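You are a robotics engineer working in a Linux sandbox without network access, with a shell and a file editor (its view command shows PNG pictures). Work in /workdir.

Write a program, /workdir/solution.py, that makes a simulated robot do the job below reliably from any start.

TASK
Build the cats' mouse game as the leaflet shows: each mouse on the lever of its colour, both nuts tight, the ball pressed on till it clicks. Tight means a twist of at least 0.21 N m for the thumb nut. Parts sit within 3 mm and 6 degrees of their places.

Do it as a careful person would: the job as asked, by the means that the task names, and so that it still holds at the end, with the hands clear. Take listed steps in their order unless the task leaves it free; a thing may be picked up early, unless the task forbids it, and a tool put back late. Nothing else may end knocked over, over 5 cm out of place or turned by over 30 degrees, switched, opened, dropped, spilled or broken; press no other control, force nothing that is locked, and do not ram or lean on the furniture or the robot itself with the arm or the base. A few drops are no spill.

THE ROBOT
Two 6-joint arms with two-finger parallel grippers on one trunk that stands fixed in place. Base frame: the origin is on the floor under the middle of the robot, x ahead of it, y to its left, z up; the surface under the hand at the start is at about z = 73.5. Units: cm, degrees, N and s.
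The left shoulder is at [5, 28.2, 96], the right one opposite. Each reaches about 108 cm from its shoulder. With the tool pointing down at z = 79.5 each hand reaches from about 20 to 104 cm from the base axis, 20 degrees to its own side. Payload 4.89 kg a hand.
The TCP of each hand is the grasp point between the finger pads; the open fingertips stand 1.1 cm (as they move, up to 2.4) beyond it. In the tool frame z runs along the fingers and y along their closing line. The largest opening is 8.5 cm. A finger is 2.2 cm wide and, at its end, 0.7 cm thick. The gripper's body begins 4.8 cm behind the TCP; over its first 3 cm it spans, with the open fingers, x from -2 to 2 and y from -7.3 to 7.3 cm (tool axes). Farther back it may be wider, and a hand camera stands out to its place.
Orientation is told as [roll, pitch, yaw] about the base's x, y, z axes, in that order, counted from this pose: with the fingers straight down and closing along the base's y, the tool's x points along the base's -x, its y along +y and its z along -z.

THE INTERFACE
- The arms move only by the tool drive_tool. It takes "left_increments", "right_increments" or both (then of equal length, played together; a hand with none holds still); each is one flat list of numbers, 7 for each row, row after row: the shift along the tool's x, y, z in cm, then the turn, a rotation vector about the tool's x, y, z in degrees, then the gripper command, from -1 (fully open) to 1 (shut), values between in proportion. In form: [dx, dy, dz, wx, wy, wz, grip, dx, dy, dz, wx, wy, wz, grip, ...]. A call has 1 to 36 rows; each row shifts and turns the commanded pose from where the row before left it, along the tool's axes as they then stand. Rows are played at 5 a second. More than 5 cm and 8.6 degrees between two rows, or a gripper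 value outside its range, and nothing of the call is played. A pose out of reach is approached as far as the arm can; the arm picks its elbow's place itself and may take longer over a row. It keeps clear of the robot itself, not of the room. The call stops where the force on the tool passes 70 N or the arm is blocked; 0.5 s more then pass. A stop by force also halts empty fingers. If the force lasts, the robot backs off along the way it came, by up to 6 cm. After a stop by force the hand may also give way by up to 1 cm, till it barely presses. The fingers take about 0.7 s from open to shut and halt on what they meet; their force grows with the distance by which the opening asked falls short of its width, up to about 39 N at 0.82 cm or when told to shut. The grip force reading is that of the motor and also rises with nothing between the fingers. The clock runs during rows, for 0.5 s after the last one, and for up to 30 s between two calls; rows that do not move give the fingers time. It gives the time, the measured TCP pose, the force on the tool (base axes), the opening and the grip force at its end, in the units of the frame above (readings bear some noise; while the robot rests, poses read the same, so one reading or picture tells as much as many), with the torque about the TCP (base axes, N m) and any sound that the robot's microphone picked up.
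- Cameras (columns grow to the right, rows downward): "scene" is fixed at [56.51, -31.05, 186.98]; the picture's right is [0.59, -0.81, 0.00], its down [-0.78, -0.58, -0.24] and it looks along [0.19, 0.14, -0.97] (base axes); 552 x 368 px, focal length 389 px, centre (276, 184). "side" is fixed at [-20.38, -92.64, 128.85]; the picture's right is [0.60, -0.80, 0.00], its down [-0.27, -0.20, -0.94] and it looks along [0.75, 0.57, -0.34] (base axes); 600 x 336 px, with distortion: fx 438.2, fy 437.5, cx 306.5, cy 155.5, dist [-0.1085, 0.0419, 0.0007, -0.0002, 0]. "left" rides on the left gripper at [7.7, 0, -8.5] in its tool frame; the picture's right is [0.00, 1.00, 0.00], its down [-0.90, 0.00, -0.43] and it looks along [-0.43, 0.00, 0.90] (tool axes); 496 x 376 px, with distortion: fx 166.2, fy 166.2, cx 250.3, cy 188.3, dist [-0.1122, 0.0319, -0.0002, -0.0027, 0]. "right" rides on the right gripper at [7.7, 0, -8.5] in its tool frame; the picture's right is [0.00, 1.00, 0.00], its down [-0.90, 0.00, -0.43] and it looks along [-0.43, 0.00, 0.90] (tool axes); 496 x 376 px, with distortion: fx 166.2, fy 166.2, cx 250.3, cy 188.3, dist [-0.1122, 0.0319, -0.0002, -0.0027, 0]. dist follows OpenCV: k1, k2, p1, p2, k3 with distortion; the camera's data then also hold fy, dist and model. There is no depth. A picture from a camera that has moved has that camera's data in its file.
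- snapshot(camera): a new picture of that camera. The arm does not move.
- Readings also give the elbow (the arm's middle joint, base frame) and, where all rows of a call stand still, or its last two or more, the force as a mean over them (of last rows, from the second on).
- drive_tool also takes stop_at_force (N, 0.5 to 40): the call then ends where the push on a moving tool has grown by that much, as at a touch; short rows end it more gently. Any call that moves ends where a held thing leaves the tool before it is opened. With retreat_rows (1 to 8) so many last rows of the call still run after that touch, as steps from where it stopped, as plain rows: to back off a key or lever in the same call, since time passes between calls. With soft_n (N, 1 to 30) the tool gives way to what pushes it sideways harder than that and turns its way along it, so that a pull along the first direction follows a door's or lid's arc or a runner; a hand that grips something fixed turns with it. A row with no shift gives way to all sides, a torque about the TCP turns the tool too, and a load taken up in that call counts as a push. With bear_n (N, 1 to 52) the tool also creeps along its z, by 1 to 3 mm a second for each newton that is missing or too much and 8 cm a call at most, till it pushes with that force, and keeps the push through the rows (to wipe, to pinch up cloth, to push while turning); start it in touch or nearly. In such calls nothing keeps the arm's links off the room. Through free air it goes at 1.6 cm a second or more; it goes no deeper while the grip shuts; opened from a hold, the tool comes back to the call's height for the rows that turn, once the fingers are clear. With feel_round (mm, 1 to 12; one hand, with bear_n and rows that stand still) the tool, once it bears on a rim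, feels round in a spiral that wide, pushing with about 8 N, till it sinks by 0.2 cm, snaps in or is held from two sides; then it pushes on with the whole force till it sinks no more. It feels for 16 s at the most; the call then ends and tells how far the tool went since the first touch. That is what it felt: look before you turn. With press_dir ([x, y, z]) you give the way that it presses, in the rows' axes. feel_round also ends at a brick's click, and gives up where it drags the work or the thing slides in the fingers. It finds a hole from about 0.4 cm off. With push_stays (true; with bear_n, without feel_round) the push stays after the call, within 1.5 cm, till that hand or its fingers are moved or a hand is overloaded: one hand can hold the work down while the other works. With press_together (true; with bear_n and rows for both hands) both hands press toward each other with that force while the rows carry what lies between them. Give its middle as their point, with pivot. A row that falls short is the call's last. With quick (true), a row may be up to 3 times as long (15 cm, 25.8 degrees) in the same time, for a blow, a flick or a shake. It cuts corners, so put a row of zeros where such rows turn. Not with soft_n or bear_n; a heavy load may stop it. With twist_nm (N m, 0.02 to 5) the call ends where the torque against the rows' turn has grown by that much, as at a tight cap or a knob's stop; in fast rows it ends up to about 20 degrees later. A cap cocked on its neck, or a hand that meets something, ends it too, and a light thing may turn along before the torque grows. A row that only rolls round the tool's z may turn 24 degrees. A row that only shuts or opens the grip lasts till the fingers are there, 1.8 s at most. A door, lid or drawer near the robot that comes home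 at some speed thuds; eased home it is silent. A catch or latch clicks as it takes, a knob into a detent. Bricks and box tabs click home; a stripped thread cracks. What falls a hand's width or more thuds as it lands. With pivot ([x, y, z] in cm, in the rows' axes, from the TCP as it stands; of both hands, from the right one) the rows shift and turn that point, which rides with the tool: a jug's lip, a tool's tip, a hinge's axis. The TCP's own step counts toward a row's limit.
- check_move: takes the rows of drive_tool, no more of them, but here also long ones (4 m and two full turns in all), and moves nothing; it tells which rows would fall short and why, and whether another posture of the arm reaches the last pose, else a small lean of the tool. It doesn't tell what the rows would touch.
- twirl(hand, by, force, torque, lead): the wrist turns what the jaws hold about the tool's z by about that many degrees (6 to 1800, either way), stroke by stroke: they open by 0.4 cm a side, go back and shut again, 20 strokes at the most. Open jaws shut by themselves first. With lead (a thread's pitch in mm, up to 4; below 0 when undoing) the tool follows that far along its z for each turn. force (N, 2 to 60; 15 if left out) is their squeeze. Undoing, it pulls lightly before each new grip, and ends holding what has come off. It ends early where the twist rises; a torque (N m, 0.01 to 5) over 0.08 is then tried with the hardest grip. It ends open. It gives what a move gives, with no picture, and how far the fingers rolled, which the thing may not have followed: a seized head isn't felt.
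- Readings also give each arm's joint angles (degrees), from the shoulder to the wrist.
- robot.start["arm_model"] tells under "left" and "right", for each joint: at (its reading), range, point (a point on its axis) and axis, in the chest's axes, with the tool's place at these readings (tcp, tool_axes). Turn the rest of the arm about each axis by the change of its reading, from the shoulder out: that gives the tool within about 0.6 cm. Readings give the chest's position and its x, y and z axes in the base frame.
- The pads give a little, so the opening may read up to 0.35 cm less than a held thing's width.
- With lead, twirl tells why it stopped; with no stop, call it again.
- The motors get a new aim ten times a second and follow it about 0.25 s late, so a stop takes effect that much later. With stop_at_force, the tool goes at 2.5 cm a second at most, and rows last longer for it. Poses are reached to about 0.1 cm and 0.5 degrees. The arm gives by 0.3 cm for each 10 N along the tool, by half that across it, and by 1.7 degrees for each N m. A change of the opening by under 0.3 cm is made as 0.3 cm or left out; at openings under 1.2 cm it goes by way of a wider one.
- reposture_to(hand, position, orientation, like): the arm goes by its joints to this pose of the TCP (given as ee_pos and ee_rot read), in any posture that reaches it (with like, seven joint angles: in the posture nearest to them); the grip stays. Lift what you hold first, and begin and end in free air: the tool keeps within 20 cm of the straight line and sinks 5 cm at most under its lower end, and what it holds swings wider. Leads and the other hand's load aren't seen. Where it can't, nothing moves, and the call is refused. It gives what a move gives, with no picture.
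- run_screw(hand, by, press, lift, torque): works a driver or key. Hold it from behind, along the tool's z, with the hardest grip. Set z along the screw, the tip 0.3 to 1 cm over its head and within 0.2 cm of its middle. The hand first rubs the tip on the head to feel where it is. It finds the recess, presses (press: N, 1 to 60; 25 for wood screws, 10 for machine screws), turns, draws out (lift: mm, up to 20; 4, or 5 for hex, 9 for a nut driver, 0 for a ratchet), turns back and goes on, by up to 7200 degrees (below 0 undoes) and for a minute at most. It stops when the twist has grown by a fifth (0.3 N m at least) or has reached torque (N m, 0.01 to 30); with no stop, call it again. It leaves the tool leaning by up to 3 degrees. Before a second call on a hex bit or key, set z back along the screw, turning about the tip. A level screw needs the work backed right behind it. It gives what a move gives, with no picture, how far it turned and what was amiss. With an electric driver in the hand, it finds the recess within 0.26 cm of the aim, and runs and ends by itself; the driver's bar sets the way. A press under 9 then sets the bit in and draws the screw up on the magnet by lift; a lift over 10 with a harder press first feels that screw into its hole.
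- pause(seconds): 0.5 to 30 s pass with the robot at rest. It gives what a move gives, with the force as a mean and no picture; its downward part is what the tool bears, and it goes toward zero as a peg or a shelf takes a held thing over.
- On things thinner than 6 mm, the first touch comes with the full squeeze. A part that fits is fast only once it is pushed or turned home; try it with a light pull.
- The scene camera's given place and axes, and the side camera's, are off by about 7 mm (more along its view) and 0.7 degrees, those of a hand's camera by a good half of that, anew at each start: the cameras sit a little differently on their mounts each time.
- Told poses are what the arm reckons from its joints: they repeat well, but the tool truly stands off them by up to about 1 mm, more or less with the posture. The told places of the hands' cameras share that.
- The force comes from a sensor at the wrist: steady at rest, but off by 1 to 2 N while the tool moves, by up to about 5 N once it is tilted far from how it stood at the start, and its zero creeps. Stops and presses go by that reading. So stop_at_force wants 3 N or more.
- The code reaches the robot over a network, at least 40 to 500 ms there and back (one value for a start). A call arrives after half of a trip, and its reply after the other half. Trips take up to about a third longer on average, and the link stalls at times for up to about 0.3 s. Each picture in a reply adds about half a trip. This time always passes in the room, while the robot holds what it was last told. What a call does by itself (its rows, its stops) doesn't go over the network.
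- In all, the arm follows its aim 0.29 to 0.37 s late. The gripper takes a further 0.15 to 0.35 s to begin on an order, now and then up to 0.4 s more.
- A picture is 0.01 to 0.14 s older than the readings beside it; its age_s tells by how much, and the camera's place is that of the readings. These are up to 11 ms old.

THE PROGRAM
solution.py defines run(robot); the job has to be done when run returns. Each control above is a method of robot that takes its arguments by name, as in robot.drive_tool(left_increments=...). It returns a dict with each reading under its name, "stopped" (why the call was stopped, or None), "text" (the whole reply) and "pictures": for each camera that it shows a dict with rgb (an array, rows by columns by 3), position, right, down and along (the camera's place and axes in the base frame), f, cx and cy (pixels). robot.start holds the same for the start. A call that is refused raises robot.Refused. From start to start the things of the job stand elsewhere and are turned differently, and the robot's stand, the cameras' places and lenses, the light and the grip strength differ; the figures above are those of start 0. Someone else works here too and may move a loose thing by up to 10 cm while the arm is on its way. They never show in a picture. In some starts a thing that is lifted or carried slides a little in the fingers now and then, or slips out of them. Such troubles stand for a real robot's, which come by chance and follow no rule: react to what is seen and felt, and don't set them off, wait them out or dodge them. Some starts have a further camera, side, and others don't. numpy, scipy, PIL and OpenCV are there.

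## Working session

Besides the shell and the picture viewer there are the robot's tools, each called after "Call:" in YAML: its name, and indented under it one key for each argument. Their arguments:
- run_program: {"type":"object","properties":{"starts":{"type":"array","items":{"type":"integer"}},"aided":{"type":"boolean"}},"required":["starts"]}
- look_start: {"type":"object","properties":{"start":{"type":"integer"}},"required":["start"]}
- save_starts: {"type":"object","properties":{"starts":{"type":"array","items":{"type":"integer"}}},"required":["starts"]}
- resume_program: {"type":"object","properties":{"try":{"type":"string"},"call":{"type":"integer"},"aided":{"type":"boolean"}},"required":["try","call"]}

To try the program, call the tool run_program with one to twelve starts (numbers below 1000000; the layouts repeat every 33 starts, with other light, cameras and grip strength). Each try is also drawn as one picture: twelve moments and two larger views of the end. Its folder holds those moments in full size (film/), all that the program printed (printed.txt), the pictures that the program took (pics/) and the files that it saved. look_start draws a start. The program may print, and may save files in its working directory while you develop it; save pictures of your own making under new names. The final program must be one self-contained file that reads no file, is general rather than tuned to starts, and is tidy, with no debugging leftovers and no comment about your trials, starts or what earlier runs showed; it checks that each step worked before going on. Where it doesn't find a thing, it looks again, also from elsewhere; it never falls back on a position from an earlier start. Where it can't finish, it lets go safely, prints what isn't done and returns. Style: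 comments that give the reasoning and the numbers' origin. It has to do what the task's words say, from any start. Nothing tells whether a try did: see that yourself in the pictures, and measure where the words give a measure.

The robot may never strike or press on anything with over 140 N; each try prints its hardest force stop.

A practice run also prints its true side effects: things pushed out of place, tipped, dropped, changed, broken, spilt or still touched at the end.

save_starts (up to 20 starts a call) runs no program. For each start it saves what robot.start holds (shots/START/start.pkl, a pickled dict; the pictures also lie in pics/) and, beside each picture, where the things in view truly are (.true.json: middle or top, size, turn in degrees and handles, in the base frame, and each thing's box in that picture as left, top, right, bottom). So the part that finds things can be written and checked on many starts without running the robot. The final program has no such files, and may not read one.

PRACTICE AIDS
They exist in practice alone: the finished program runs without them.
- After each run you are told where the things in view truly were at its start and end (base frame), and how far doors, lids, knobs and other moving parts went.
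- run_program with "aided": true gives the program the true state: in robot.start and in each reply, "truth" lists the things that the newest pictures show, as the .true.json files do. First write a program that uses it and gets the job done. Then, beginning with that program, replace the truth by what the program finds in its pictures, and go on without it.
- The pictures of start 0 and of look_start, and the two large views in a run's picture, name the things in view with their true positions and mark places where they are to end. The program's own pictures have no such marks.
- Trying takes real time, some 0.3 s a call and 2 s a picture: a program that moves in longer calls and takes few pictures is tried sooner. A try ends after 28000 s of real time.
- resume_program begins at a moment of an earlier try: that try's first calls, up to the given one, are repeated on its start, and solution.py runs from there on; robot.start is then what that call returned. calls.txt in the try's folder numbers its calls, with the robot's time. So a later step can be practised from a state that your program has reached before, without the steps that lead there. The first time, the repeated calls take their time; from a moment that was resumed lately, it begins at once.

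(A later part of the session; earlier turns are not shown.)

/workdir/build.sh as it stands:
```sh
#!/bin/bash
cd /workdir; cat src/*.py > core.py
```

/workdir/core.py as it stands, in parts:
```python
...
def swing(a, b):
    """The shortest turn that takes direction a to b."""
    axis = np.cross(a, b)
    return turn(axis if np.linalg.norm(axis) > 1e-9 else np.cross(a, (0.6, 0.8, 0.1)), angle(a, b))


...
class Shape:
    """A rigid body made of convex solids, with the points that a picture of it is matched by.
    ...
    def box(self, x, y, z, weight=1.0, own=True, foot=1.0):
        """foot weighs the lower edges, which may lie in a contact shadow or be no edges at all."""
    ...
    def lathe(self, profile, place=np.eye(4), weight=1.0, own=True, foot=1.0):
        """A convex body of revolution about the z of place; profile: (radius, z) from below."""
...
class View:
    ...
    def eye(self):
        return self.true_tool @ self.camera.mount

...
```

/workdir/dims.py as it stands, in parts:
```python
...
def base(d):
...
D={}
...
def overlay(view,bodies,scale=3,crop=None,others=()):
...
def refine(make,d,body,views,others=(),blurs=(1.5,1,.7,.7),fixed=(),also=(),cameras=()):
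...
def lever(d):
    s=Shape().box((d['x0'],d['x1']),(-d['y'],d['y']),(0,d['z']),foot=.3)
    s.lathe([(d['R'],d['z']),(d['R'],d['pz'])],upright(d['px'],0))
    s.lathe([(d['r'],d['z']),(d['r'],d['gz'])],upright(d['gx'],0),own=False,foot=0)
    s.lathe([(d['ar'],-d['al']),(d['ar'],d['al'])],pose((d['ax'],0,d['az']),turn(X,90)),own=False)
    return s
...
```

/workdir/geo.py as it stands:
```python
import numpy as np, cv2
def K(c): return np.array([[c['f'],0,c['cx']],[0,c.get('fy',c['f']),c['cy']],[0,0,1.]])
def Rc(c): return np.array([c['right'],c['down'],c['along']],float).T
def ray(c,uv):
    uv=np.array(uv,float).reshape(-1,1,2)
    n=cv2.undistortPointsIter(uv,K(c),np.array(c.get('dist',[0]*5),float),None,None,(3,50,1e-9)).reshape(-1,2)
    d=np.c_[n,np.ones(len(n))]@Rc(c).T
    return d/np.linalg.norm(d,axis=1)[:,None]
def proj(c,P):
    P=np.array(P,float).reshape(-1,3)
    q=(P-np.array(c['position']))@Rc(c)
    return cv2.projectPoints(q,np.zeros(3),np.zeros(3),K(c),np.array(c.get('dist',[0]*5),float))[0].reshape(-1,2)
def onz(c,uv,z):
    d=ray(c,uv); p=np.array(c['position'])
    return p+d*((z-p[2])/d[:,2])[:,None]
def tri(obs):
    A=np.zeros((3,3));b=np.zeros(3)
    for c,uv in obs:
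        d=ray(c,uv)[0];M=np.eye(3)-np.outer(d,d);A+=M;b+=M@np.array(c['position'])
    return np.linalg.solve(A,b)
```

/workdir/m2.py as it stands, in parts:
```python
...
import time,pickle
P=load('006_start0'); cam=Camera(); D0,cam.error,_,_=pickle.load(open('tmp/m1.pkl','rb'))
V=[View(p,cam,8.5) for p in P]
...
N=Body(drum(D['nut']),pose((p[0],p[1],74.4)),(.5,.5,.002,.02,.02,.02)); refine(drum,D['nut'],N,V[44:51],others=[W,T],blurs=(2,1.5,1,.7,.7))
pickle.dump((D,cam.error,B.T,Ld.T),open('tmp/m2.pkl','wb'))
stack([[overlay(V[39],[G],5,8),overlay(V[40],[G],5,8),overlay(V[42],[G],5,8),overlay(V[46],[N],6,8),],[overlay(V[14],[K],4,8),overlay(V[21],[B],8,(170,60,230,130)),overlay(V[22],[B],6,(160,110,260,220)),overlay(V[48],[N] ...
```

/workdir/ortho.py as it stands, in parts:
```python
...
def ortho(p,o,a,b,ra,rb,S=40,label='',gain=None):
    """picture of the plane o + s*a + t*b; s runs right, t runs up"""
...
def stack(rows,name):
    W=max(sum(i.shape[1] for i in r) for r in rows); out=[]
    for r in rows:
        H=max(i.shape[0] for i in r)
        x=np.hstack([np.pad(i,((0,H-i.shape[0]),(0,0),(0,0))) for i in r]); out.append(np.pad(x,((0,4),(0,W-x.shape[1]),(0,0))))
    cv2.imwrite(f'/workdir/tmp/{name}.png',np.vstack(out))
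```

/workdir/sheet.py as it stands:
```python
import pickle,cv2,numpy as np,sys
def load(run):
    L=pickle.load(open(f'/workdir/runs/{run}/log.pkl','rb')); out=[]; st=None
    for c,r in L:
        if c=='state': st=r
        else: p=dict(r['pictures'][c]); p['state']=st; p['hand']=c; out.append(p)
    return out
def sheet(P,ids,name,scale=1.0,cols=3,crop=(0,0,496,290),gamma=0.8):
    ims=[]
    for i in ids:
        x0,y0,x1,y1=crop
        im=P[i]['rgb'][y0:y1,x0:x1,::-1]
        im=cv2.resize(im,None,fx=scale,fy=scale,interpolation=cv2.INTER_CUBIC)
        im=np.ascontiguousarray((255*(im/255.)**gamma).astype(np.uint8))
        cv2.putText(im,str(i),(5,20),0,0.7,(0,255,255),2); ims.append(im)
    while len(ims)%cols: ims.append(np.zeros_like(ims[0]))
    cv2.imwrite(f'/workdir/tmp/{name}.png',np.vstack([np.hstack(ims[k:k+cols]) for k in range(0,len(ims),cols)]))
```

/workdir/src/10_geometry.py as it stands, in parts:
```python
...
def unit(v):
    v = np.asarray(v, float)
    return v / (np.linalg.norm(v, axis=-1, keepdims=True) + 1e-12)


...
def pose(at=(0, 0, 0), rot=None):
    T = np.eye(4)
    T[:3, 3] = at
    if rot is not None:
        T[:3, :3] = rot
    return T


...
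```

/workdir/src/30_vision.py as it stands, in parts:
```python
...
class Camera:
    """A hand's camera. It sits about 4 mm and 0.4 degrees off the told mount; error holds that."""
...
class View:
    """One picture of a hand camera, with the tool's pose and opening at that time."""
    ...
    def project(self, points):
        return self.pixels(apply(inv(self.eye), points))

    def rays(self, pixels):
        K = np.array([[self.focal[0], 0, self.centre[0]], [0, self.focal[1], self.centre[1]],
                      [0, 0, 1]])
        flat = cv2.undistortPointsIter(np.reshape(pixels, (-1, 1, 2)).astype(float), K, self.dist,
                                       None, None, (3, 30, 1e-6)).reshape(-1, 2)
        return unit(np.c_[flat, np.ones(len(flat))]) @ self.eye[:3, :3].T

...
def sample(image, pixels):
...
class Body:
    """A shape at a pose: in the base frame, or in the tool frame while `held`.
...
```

View /workdir/tmp/a.png

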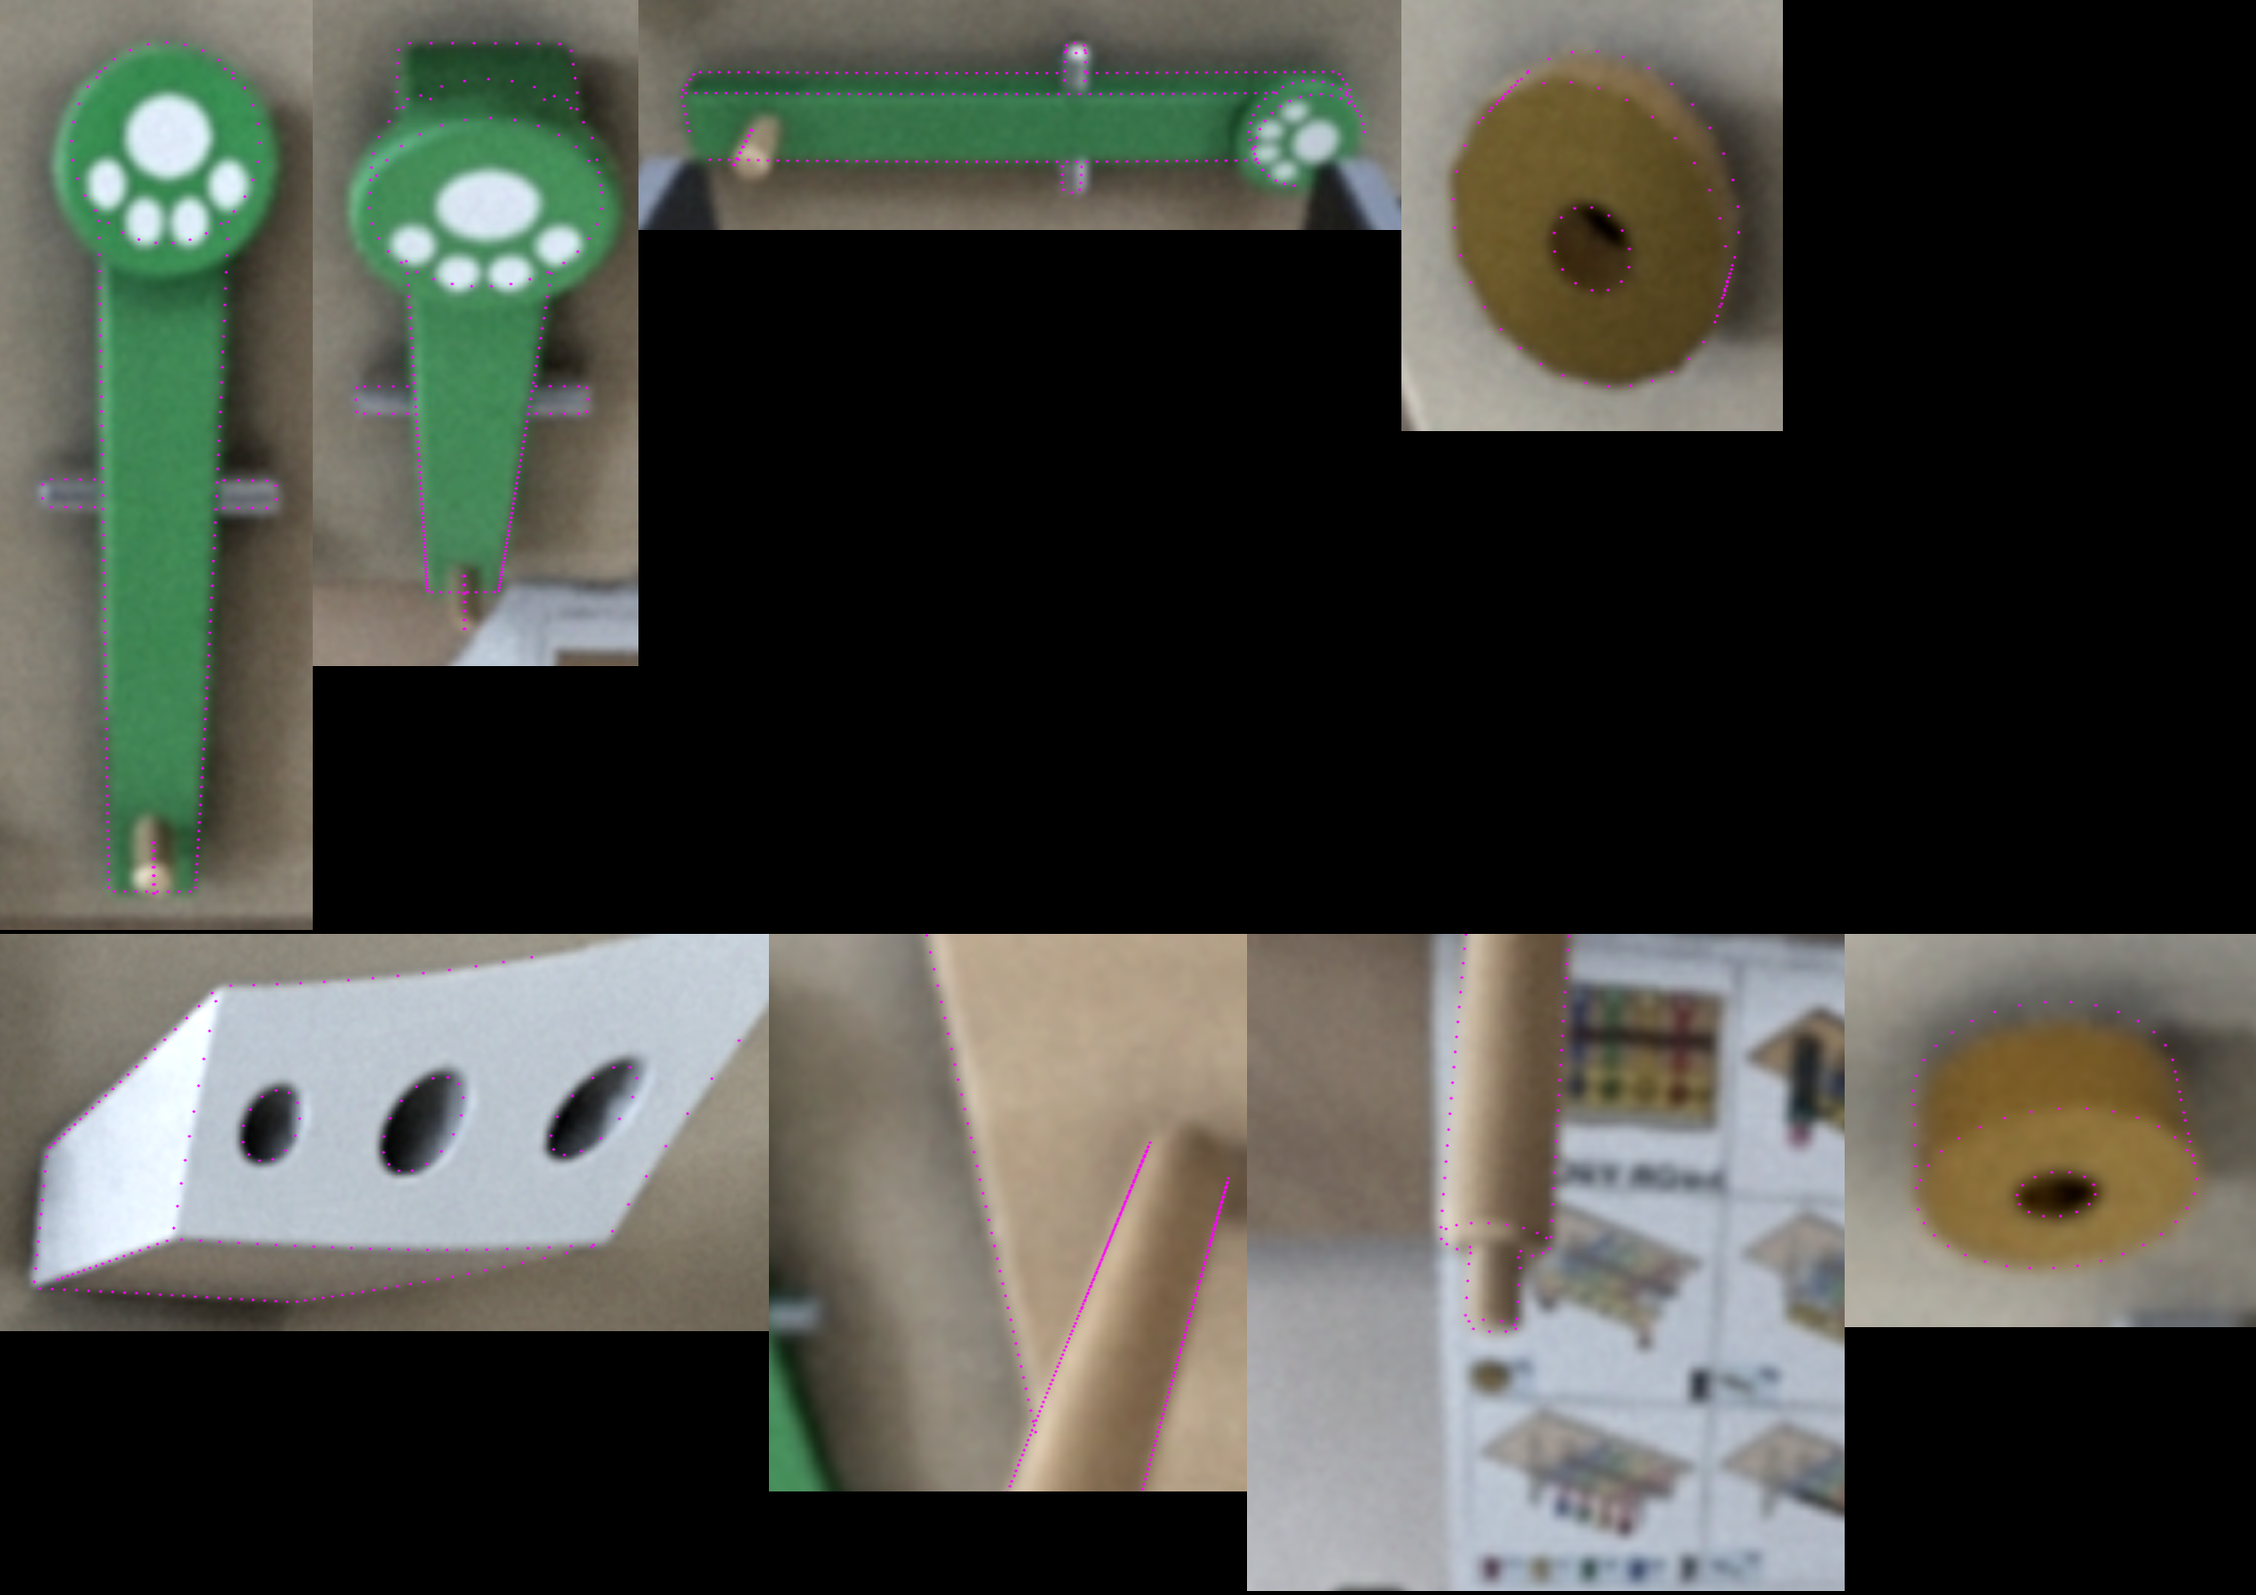

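```bash
cd /workdir && cat > m3.py <<'E'
from dims import *
from sheet import load
from ortho import stack
import time,pickle
P=load('006_start0'); cam=Camera(); D0,cam.error,BT,_=pickle.load(open('tmp/m2.pkl','rb'))
V=[View(p,cam,8.5) for p in P]
B=Body(base(D0['base']),BT,(.002,)*6)
d=D['lever']; d.update(x0=-8,x1=8.25,y=1,z=1.05,R=1.55,pz=1.65,px=-6.7,r=.35,gz=2.65,gx=6.25,ar=.28,al=2.05,ax=-1.3,az=.6)
G=Body(lever(d),pose((91,-42.3,74.4)),(.002,.5,.002,.02,.02,2)); refine(lever,d,G,V[19:24]+V[37:47],also=[B],blurs=(1,1,.7,.7,.7))
Yl=Body(lever(d),pose((91,6.3,74.4)),(.002,.5,.002,.02,.02,2)); refine(lever,dict(d),Yl,V[11:18]+V[29:37],also=[B],blurs=(1,.7,.7))
def cut(v,c,half,scale=None):
    # virtual pinhole view straight at c
    e=v.eye[:3,3]; a=unit(np.array(c)-e); r=unit(np.cross(a,Z)); u=np.cross(r,a)
    s,t=np.meshgrid(np.arange(-half,half,1/60),np.arange(half,-half,-1/60))
    im=sample(v.rgb,v.project(c+s[...,None]*r+t[...,None]*u))[:,:,::-1]
    im=np.ascontiguousarray(np.clip(im*1.3,0,255).astype(np.uint8))
    for k in range(-int(half),int(half)+1):
        for j in range(-int(half),int(half)+1): cv2.circle(im,(int((k+half)*60),int((j+half)*60)),1,(0,255,255),-1)
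    cv2.putText(im,f'{np.round(a,2)} {np.linalg.norm(c-e):.0f}',(3,15),0,.45,(0,255,255),1)
    return im
gm=np.array([64.3,-48.7,75.7]); rm=np.array([62.5,-34.4,74.8])
from geo import tri
obs=[]
for i,uv in((50,((1822-1290)/1.3,(946-676)/1.3)),(55,((1006-645)/1.3,(1157-1014)/1.3))):
    obs.append((V[i].eye[:3,3],V[i].rays([uv])[0]))
A=sum(np.eye(3)-np.outer(d,d) for e,d in obs); bc=np.linalg.solve(A,sum((np.eye(3)-np.outer(d,d))@e for e,d in obs)); print(bc)
stack([[cut(V[i],gm,3) for i in(47,49,50,43,56)],[cut(V[i],rm,3) for i in(50,51,56,53,42)],[cut(V[i],bc,3) for i in(55,52,53,54,29)]],'a')
E
python3 m3.py
```

```text
x0=-8.05 x1=8.21 y=0.99 z=1.03 R=1.57 pz=1.51 px=-6.68 r=0.39 gz=2.45 gx=6.19 ar=0.26 al=2.04 ax=-1.31 az=0.65 | rms 0.42 sup 0.91 [ 91.   -42.33  74.4 ] -0.02 0.1
x0=-8.08 x1=8.24 y=1.02 z=1.01 R=1.53 pz=1.56 px=-6.69 r=0.32 gz=2.39? gx=6.27 ar=0.28 al=1.95 ax=-1.39 az=0.64 | rms 0.48 sup 0.87 [91.    6.28 74.4 ] -0.56 0.0
[ 64.76659984 -20.11622661  75.56164174]
```

View /workdir/tmp/a.png

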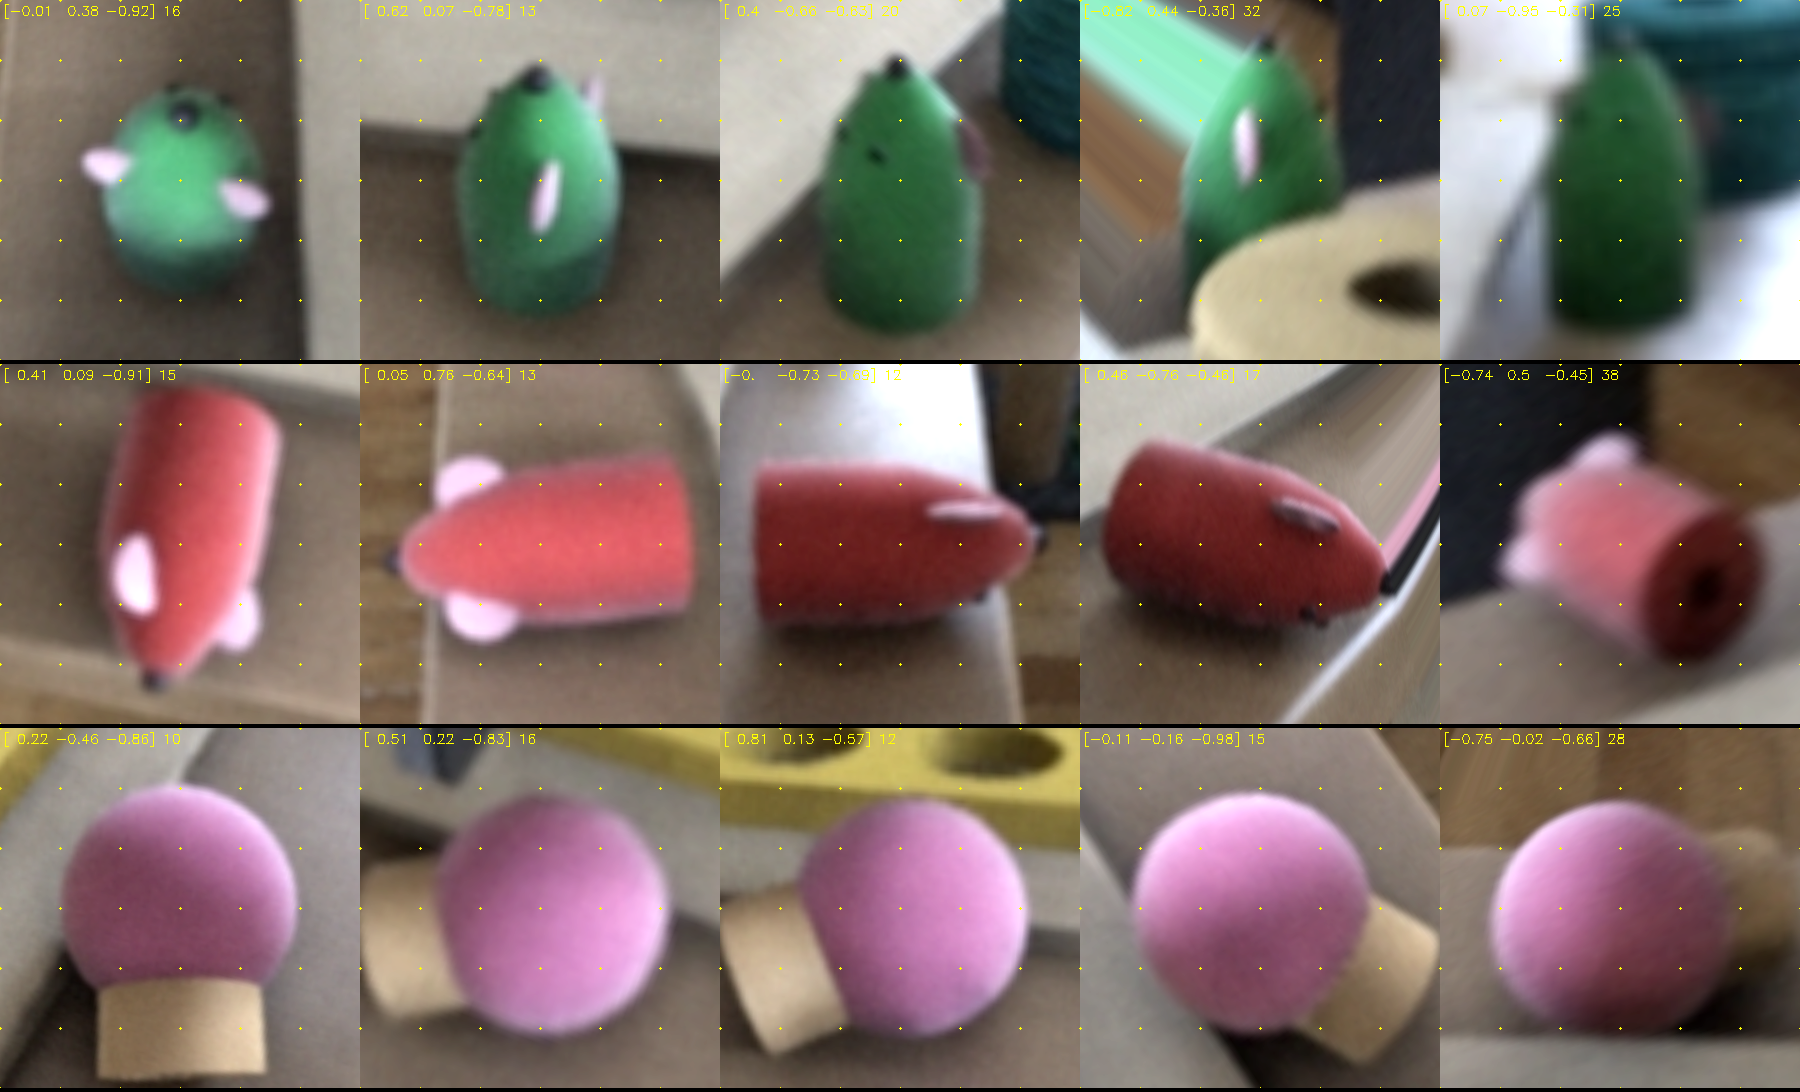

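```bash
cd /workdir
cat >> dims.py <<'E'
def pads(d):
    s=Shape()
    for k in(-1,1): s.box((d['x0'],d['x1']),sorted((k*d['y0']+d['c'],k*d['y1']+d['c'])),(d['z0'],d['z1']),foot=0)
    return s
D['pads']=dict(x0=-1.1,x1=1.1,y0=4.25,y1=5.0,z0=-2.3,z1=1.06,c=0)
def mouse(d):
    s=Shape().lathe([(d['r0'],0),(d['r1'],1.2),(d['r2'],2.2),(d['r3'],2.8),(d['r4'],3.4),(d['r5'],3.9),(d['r6'],4.3),(.2,d['z'])],foot=.3)
    return s
D['mouse']=dict(r0=1.28,r1=1.3,r2=1.3,r3=1.2,r4=1.0,r5=.75,r6=.45,z=4.55)
def ball(d):
    a=np.radians(np.linspace(-42,90,13))
    s=Shape().lathe(np.c_[d['R']*np.cos(a),d['R']*np.sin(a)],foot=0)
    return s.lathe([(d['r'],-d['l']),(d['r'],-1.4)],own=False)
D['ball']=dict(R=1.98,r=1.35,l=3.0)
E
cat > m4.py <<'E'
from dims import *
import core
from sheet import load
from ortho import stack
import time,pickle
P=load('006_start0'); cam=Camera(); D0,cam.error,BT,_=pickle.load(open('tmp/m2.pkl','rb'))
V=[View(p,cam,8.5) for p in P]
M=Body(mouse(D['mouse']),pose((64.3,-48.7,73.5)),(.3,.3,.002,.02,.02,.02)); refine(mouse,D['mouse'],M,[V[i] for i in(47,49,50,56,52)],blurs=(1.5,1,.7,.7))
R=Body(mouse(D['mouse']),pose((64.75,-34.2,74.85),swing(Z,unit([-1,-.09,-.03]))),(.3,.3,.3,5,5,5)); refine(mouse,dict(D['mouse']),R,[V[i] for i in(50,51,56,53,52,49)],blurs=(1.5,1,.7,.7))
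Bl=Body(ball(D['ball']),pose((64.77,-20.1,75.5),swing(Z,unit([.45,-.87,.2]))),(.3,.3,.3,15,15,15)); refine(ball,D['ball'],Bl,[V[i] for i in(55,52,53,54,50,29,30)],blurs=(2,1.5,1,.7,.7))
g=core.gripper; core.gripper=lambda o:Shape()
F=Body(pads(D['pads']),np.eye(4),(1e-4,)*6,held=True); 
d=D['pads']
refine(pads,d,F,V[::2],blurs=(1.5,1,.7,.7))
stack([[overlay(V[21],[F],7,(135,150,365,240))],[overlay(V[49],[M],6,8),overlay(V[51],[R],6,8),overlay(V[55],[Bl],4,8),overlay(V[53],[Bl],5,8)]],'a')
im=(255*(V[21].rgb[210:330,110:390,::-1]/255.)**.5).astype(np.uint8)
stack([[cv2.resize(im,None,fx=6,fy=6,interpolation=cv2.INTER_CUBIC)],[overlay(V[21],[F],6,(110,210,390,300))],[overlay(V[49],[M],6,8),overlay(V[51],[R],6,8),overlay(V[55],[Bl],4,8),overlay(V[53],[Bl],5,8)]],'a')
E
python3 m4.py
```

```text
r0=1.34 r1=1.36 r2=1.39 r3=1.19 r4=1.02 r5=0.74 r6=0.42? z=4.48? | rms 0.41 sup 0.95 [ 64.3  -48.65  73.5 ] 0.0 0.0
r0=1.29 r1=1.35 r2=1.33 r3=1.22 r4=0.92 r5=0.76 r6=0.50? z=4.50? | rms 0.51 sup 0.9 [ 64.77 -34.3   74.84] 103.57 91.6
R=1.99 r=1.32 l=2.84 | rms 0.4 sup 0.95 [ 64.83 -20.21  75.43] 24.27 75.7
x0=-1.17? x1=1.20? y0=4.29? y1=4.82? z0=-2.29? z1=1.15? c=0.09 | rms 0.37 sup 0.91 [0. 0. 0.] -0.0 0.0
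```

View /workdir/tmp/a.png

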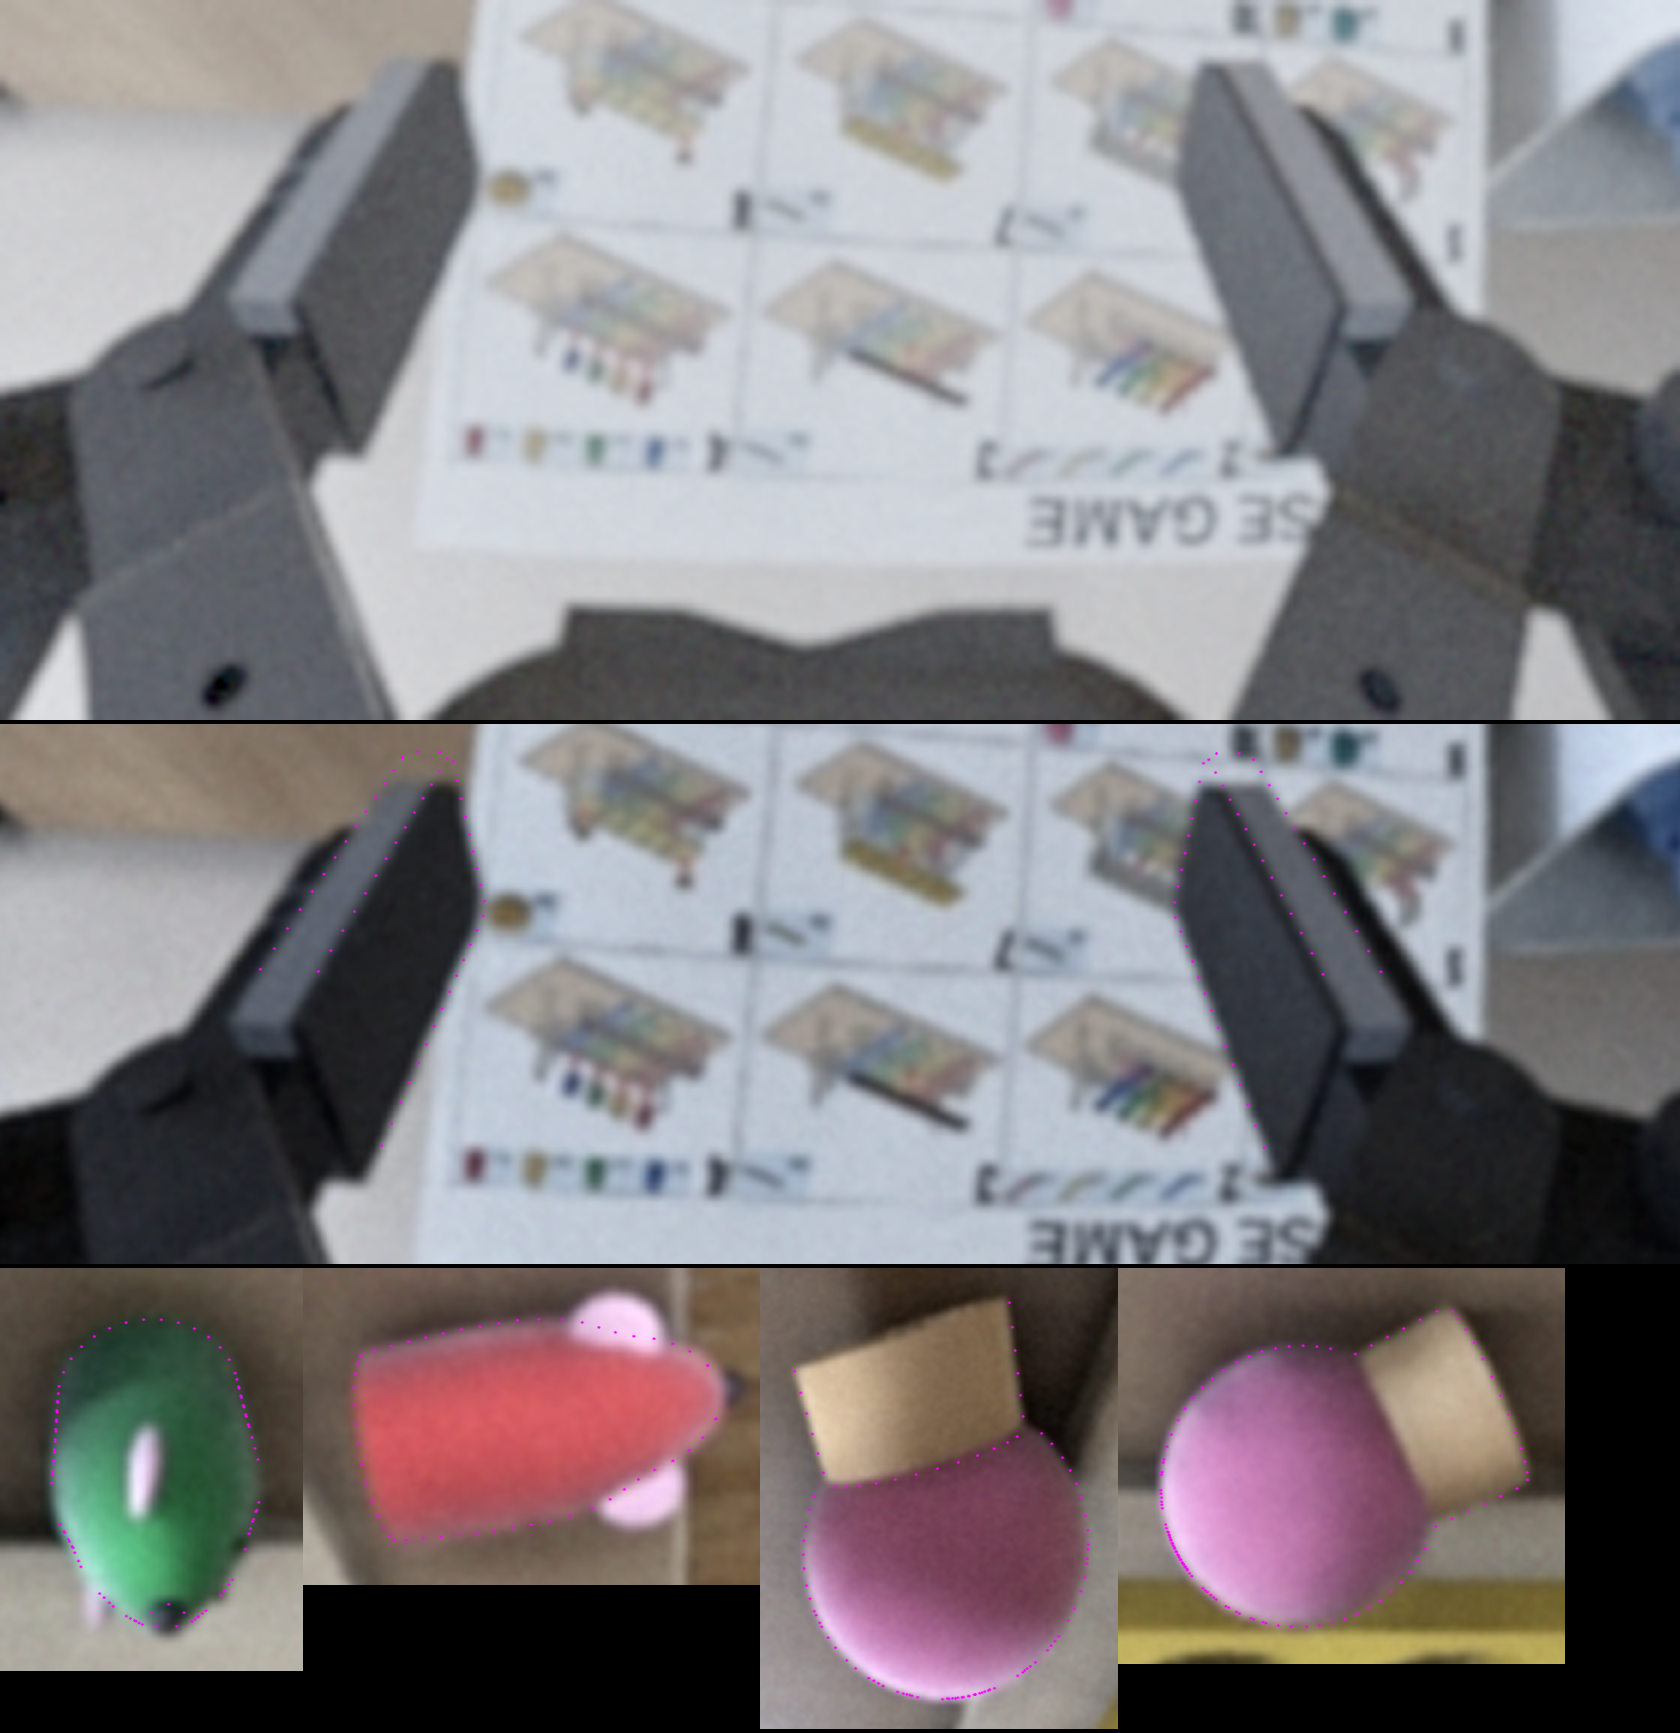

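```bash
cd /workdir && ls -la . src runs tmp | head -120
```

```text
.:
total 128
drwxr-xr-x  8 agent agent  4096 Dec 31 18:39 .
drwxr-xr-x 22 root  root   4096 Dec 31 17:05 ..
-rw-r--r--  1 agent agent  2329 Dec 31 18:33 ba.py
-rwxr-xr-x  1 agent agent    48 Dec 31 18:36 build.sh
-rw-r--r--  1 agent agent 20011 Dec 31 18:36 core.py
-rw-r--r--  1 agent agent  6243 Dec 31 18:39 dims.py
-rw-r--r--  1 agent agent   929 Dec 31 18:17 geo.py
-rw-r--r--  1 agent agent  1323 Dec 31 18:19 kin.py
-rw-r--r--  1 agent agent  1991 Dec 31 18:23 leaf.py
-rw-r--r--  1 agent agent   838 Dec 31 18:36 m1.py
-rw-r--r--  1 agent agent  1978 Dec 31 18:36 m2.py
-rw-r--r--  1 agent agent  1763 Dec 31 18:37 m3.py
-rw-r--r--  1 agent agent  1337 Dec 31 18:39 m4.py
-rw-r--r--  1 agent agent  1905 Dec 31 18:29 mini.py
-rw-r--r--  1 agent agent  1582 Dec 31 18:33 ortho.py
drwxr-xr-x  2 agent agent  4096 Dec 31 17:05 pics
drwxr-xr-x  7 agent agent  4096 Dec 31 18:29 runs
-rw-r--r--  1 agent agent   833 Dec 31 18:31 sheet.py
drwxr-xr-x 35 agent agent  4096 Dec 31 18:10 shots
-rw-r--r--  1 agent agent  5341 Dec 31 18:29 solution.py
drwxr-xr-x  2 agent agent  4096 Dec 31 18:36 src
drwxr-xr-x  3 agent agent  4096 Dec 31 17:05 start0
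-rw-r--r--  1 agent agent   539 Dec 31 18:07 things.py
drwxr-xr-x  2 agent agent  4096 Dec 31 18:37 tmp
-rw-r--r--  1 agent agent   246 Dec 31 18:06 up.py

runs:
total 28
drwxr-xr-x 7 agent agent 4096 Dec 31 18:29 .
drwxr-xr-x 8 agent agent 4096 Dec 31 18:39 ..
drwxr-xr-x 4 agent agent 4096 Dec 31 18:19 003_start0
drwxr-xr-x 4 agent agent 4096 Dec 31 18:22 004_start0
drwxr-xr-x 4 agent agent 4096 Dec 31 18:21 004_start4
drwxr-xr-x 4 agent agent 4096 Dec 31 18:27 005_start0
drwxr-xr-x 4 agent agent 4096 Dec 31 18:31 006_start0

src:
total 32
drwxr-xr-x 2 agent agent  4096 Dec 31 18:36 .
drwxr-xr-x 8 agent agent  4096 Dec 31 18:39 ..
-rw-r--r-- 1 agent agent  6504 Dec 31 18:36 10_geometry.py
-rw-r--r-- 1 agent agent  1342 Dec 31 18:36 20_parts.py
-rw-r--r-- 1 agent agent 12165 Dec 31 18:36 30_vision.py

tmp:
total 53636
drwxr-xr-x 2 agent agent     4096 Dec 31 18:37 .
drwxr-xr-x 8 agent agent     4096 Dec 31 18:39 ..
-rw-r--r-- 1 agent agent 32149518 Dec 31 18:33 P006.pkl
-rw-r--r-- 1 agent agent  2356401 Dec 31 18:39 a.png
-rw-r--r-- 1 agent agent  1479764 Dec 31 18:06 b.png
-rw-r--r-- 1 agent agent  2368818 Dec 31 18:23 leaf_a.png
-rw-r--r-- 1 agent agent  2379859 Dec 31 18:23 leaf_b.png
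-rw-r--r-- 1 agent agent     1708 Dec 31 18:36 m1.pkl
-rw-r--r-- 1 agent agent     2409 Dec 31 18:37 m2.pkl
-rw-r--r-- 1 agent agent  4202246 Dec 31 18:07 sheet0.png
-rw-r--r-- 1 agent agent  4255856 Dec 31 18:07 sheet12.png
-rw-r--r-- 1 agent agent  1465237 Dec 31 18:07 sheet18.png
-rw-r--r-- 1 agent agent  4226900 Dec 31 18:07 sheet6.png
```

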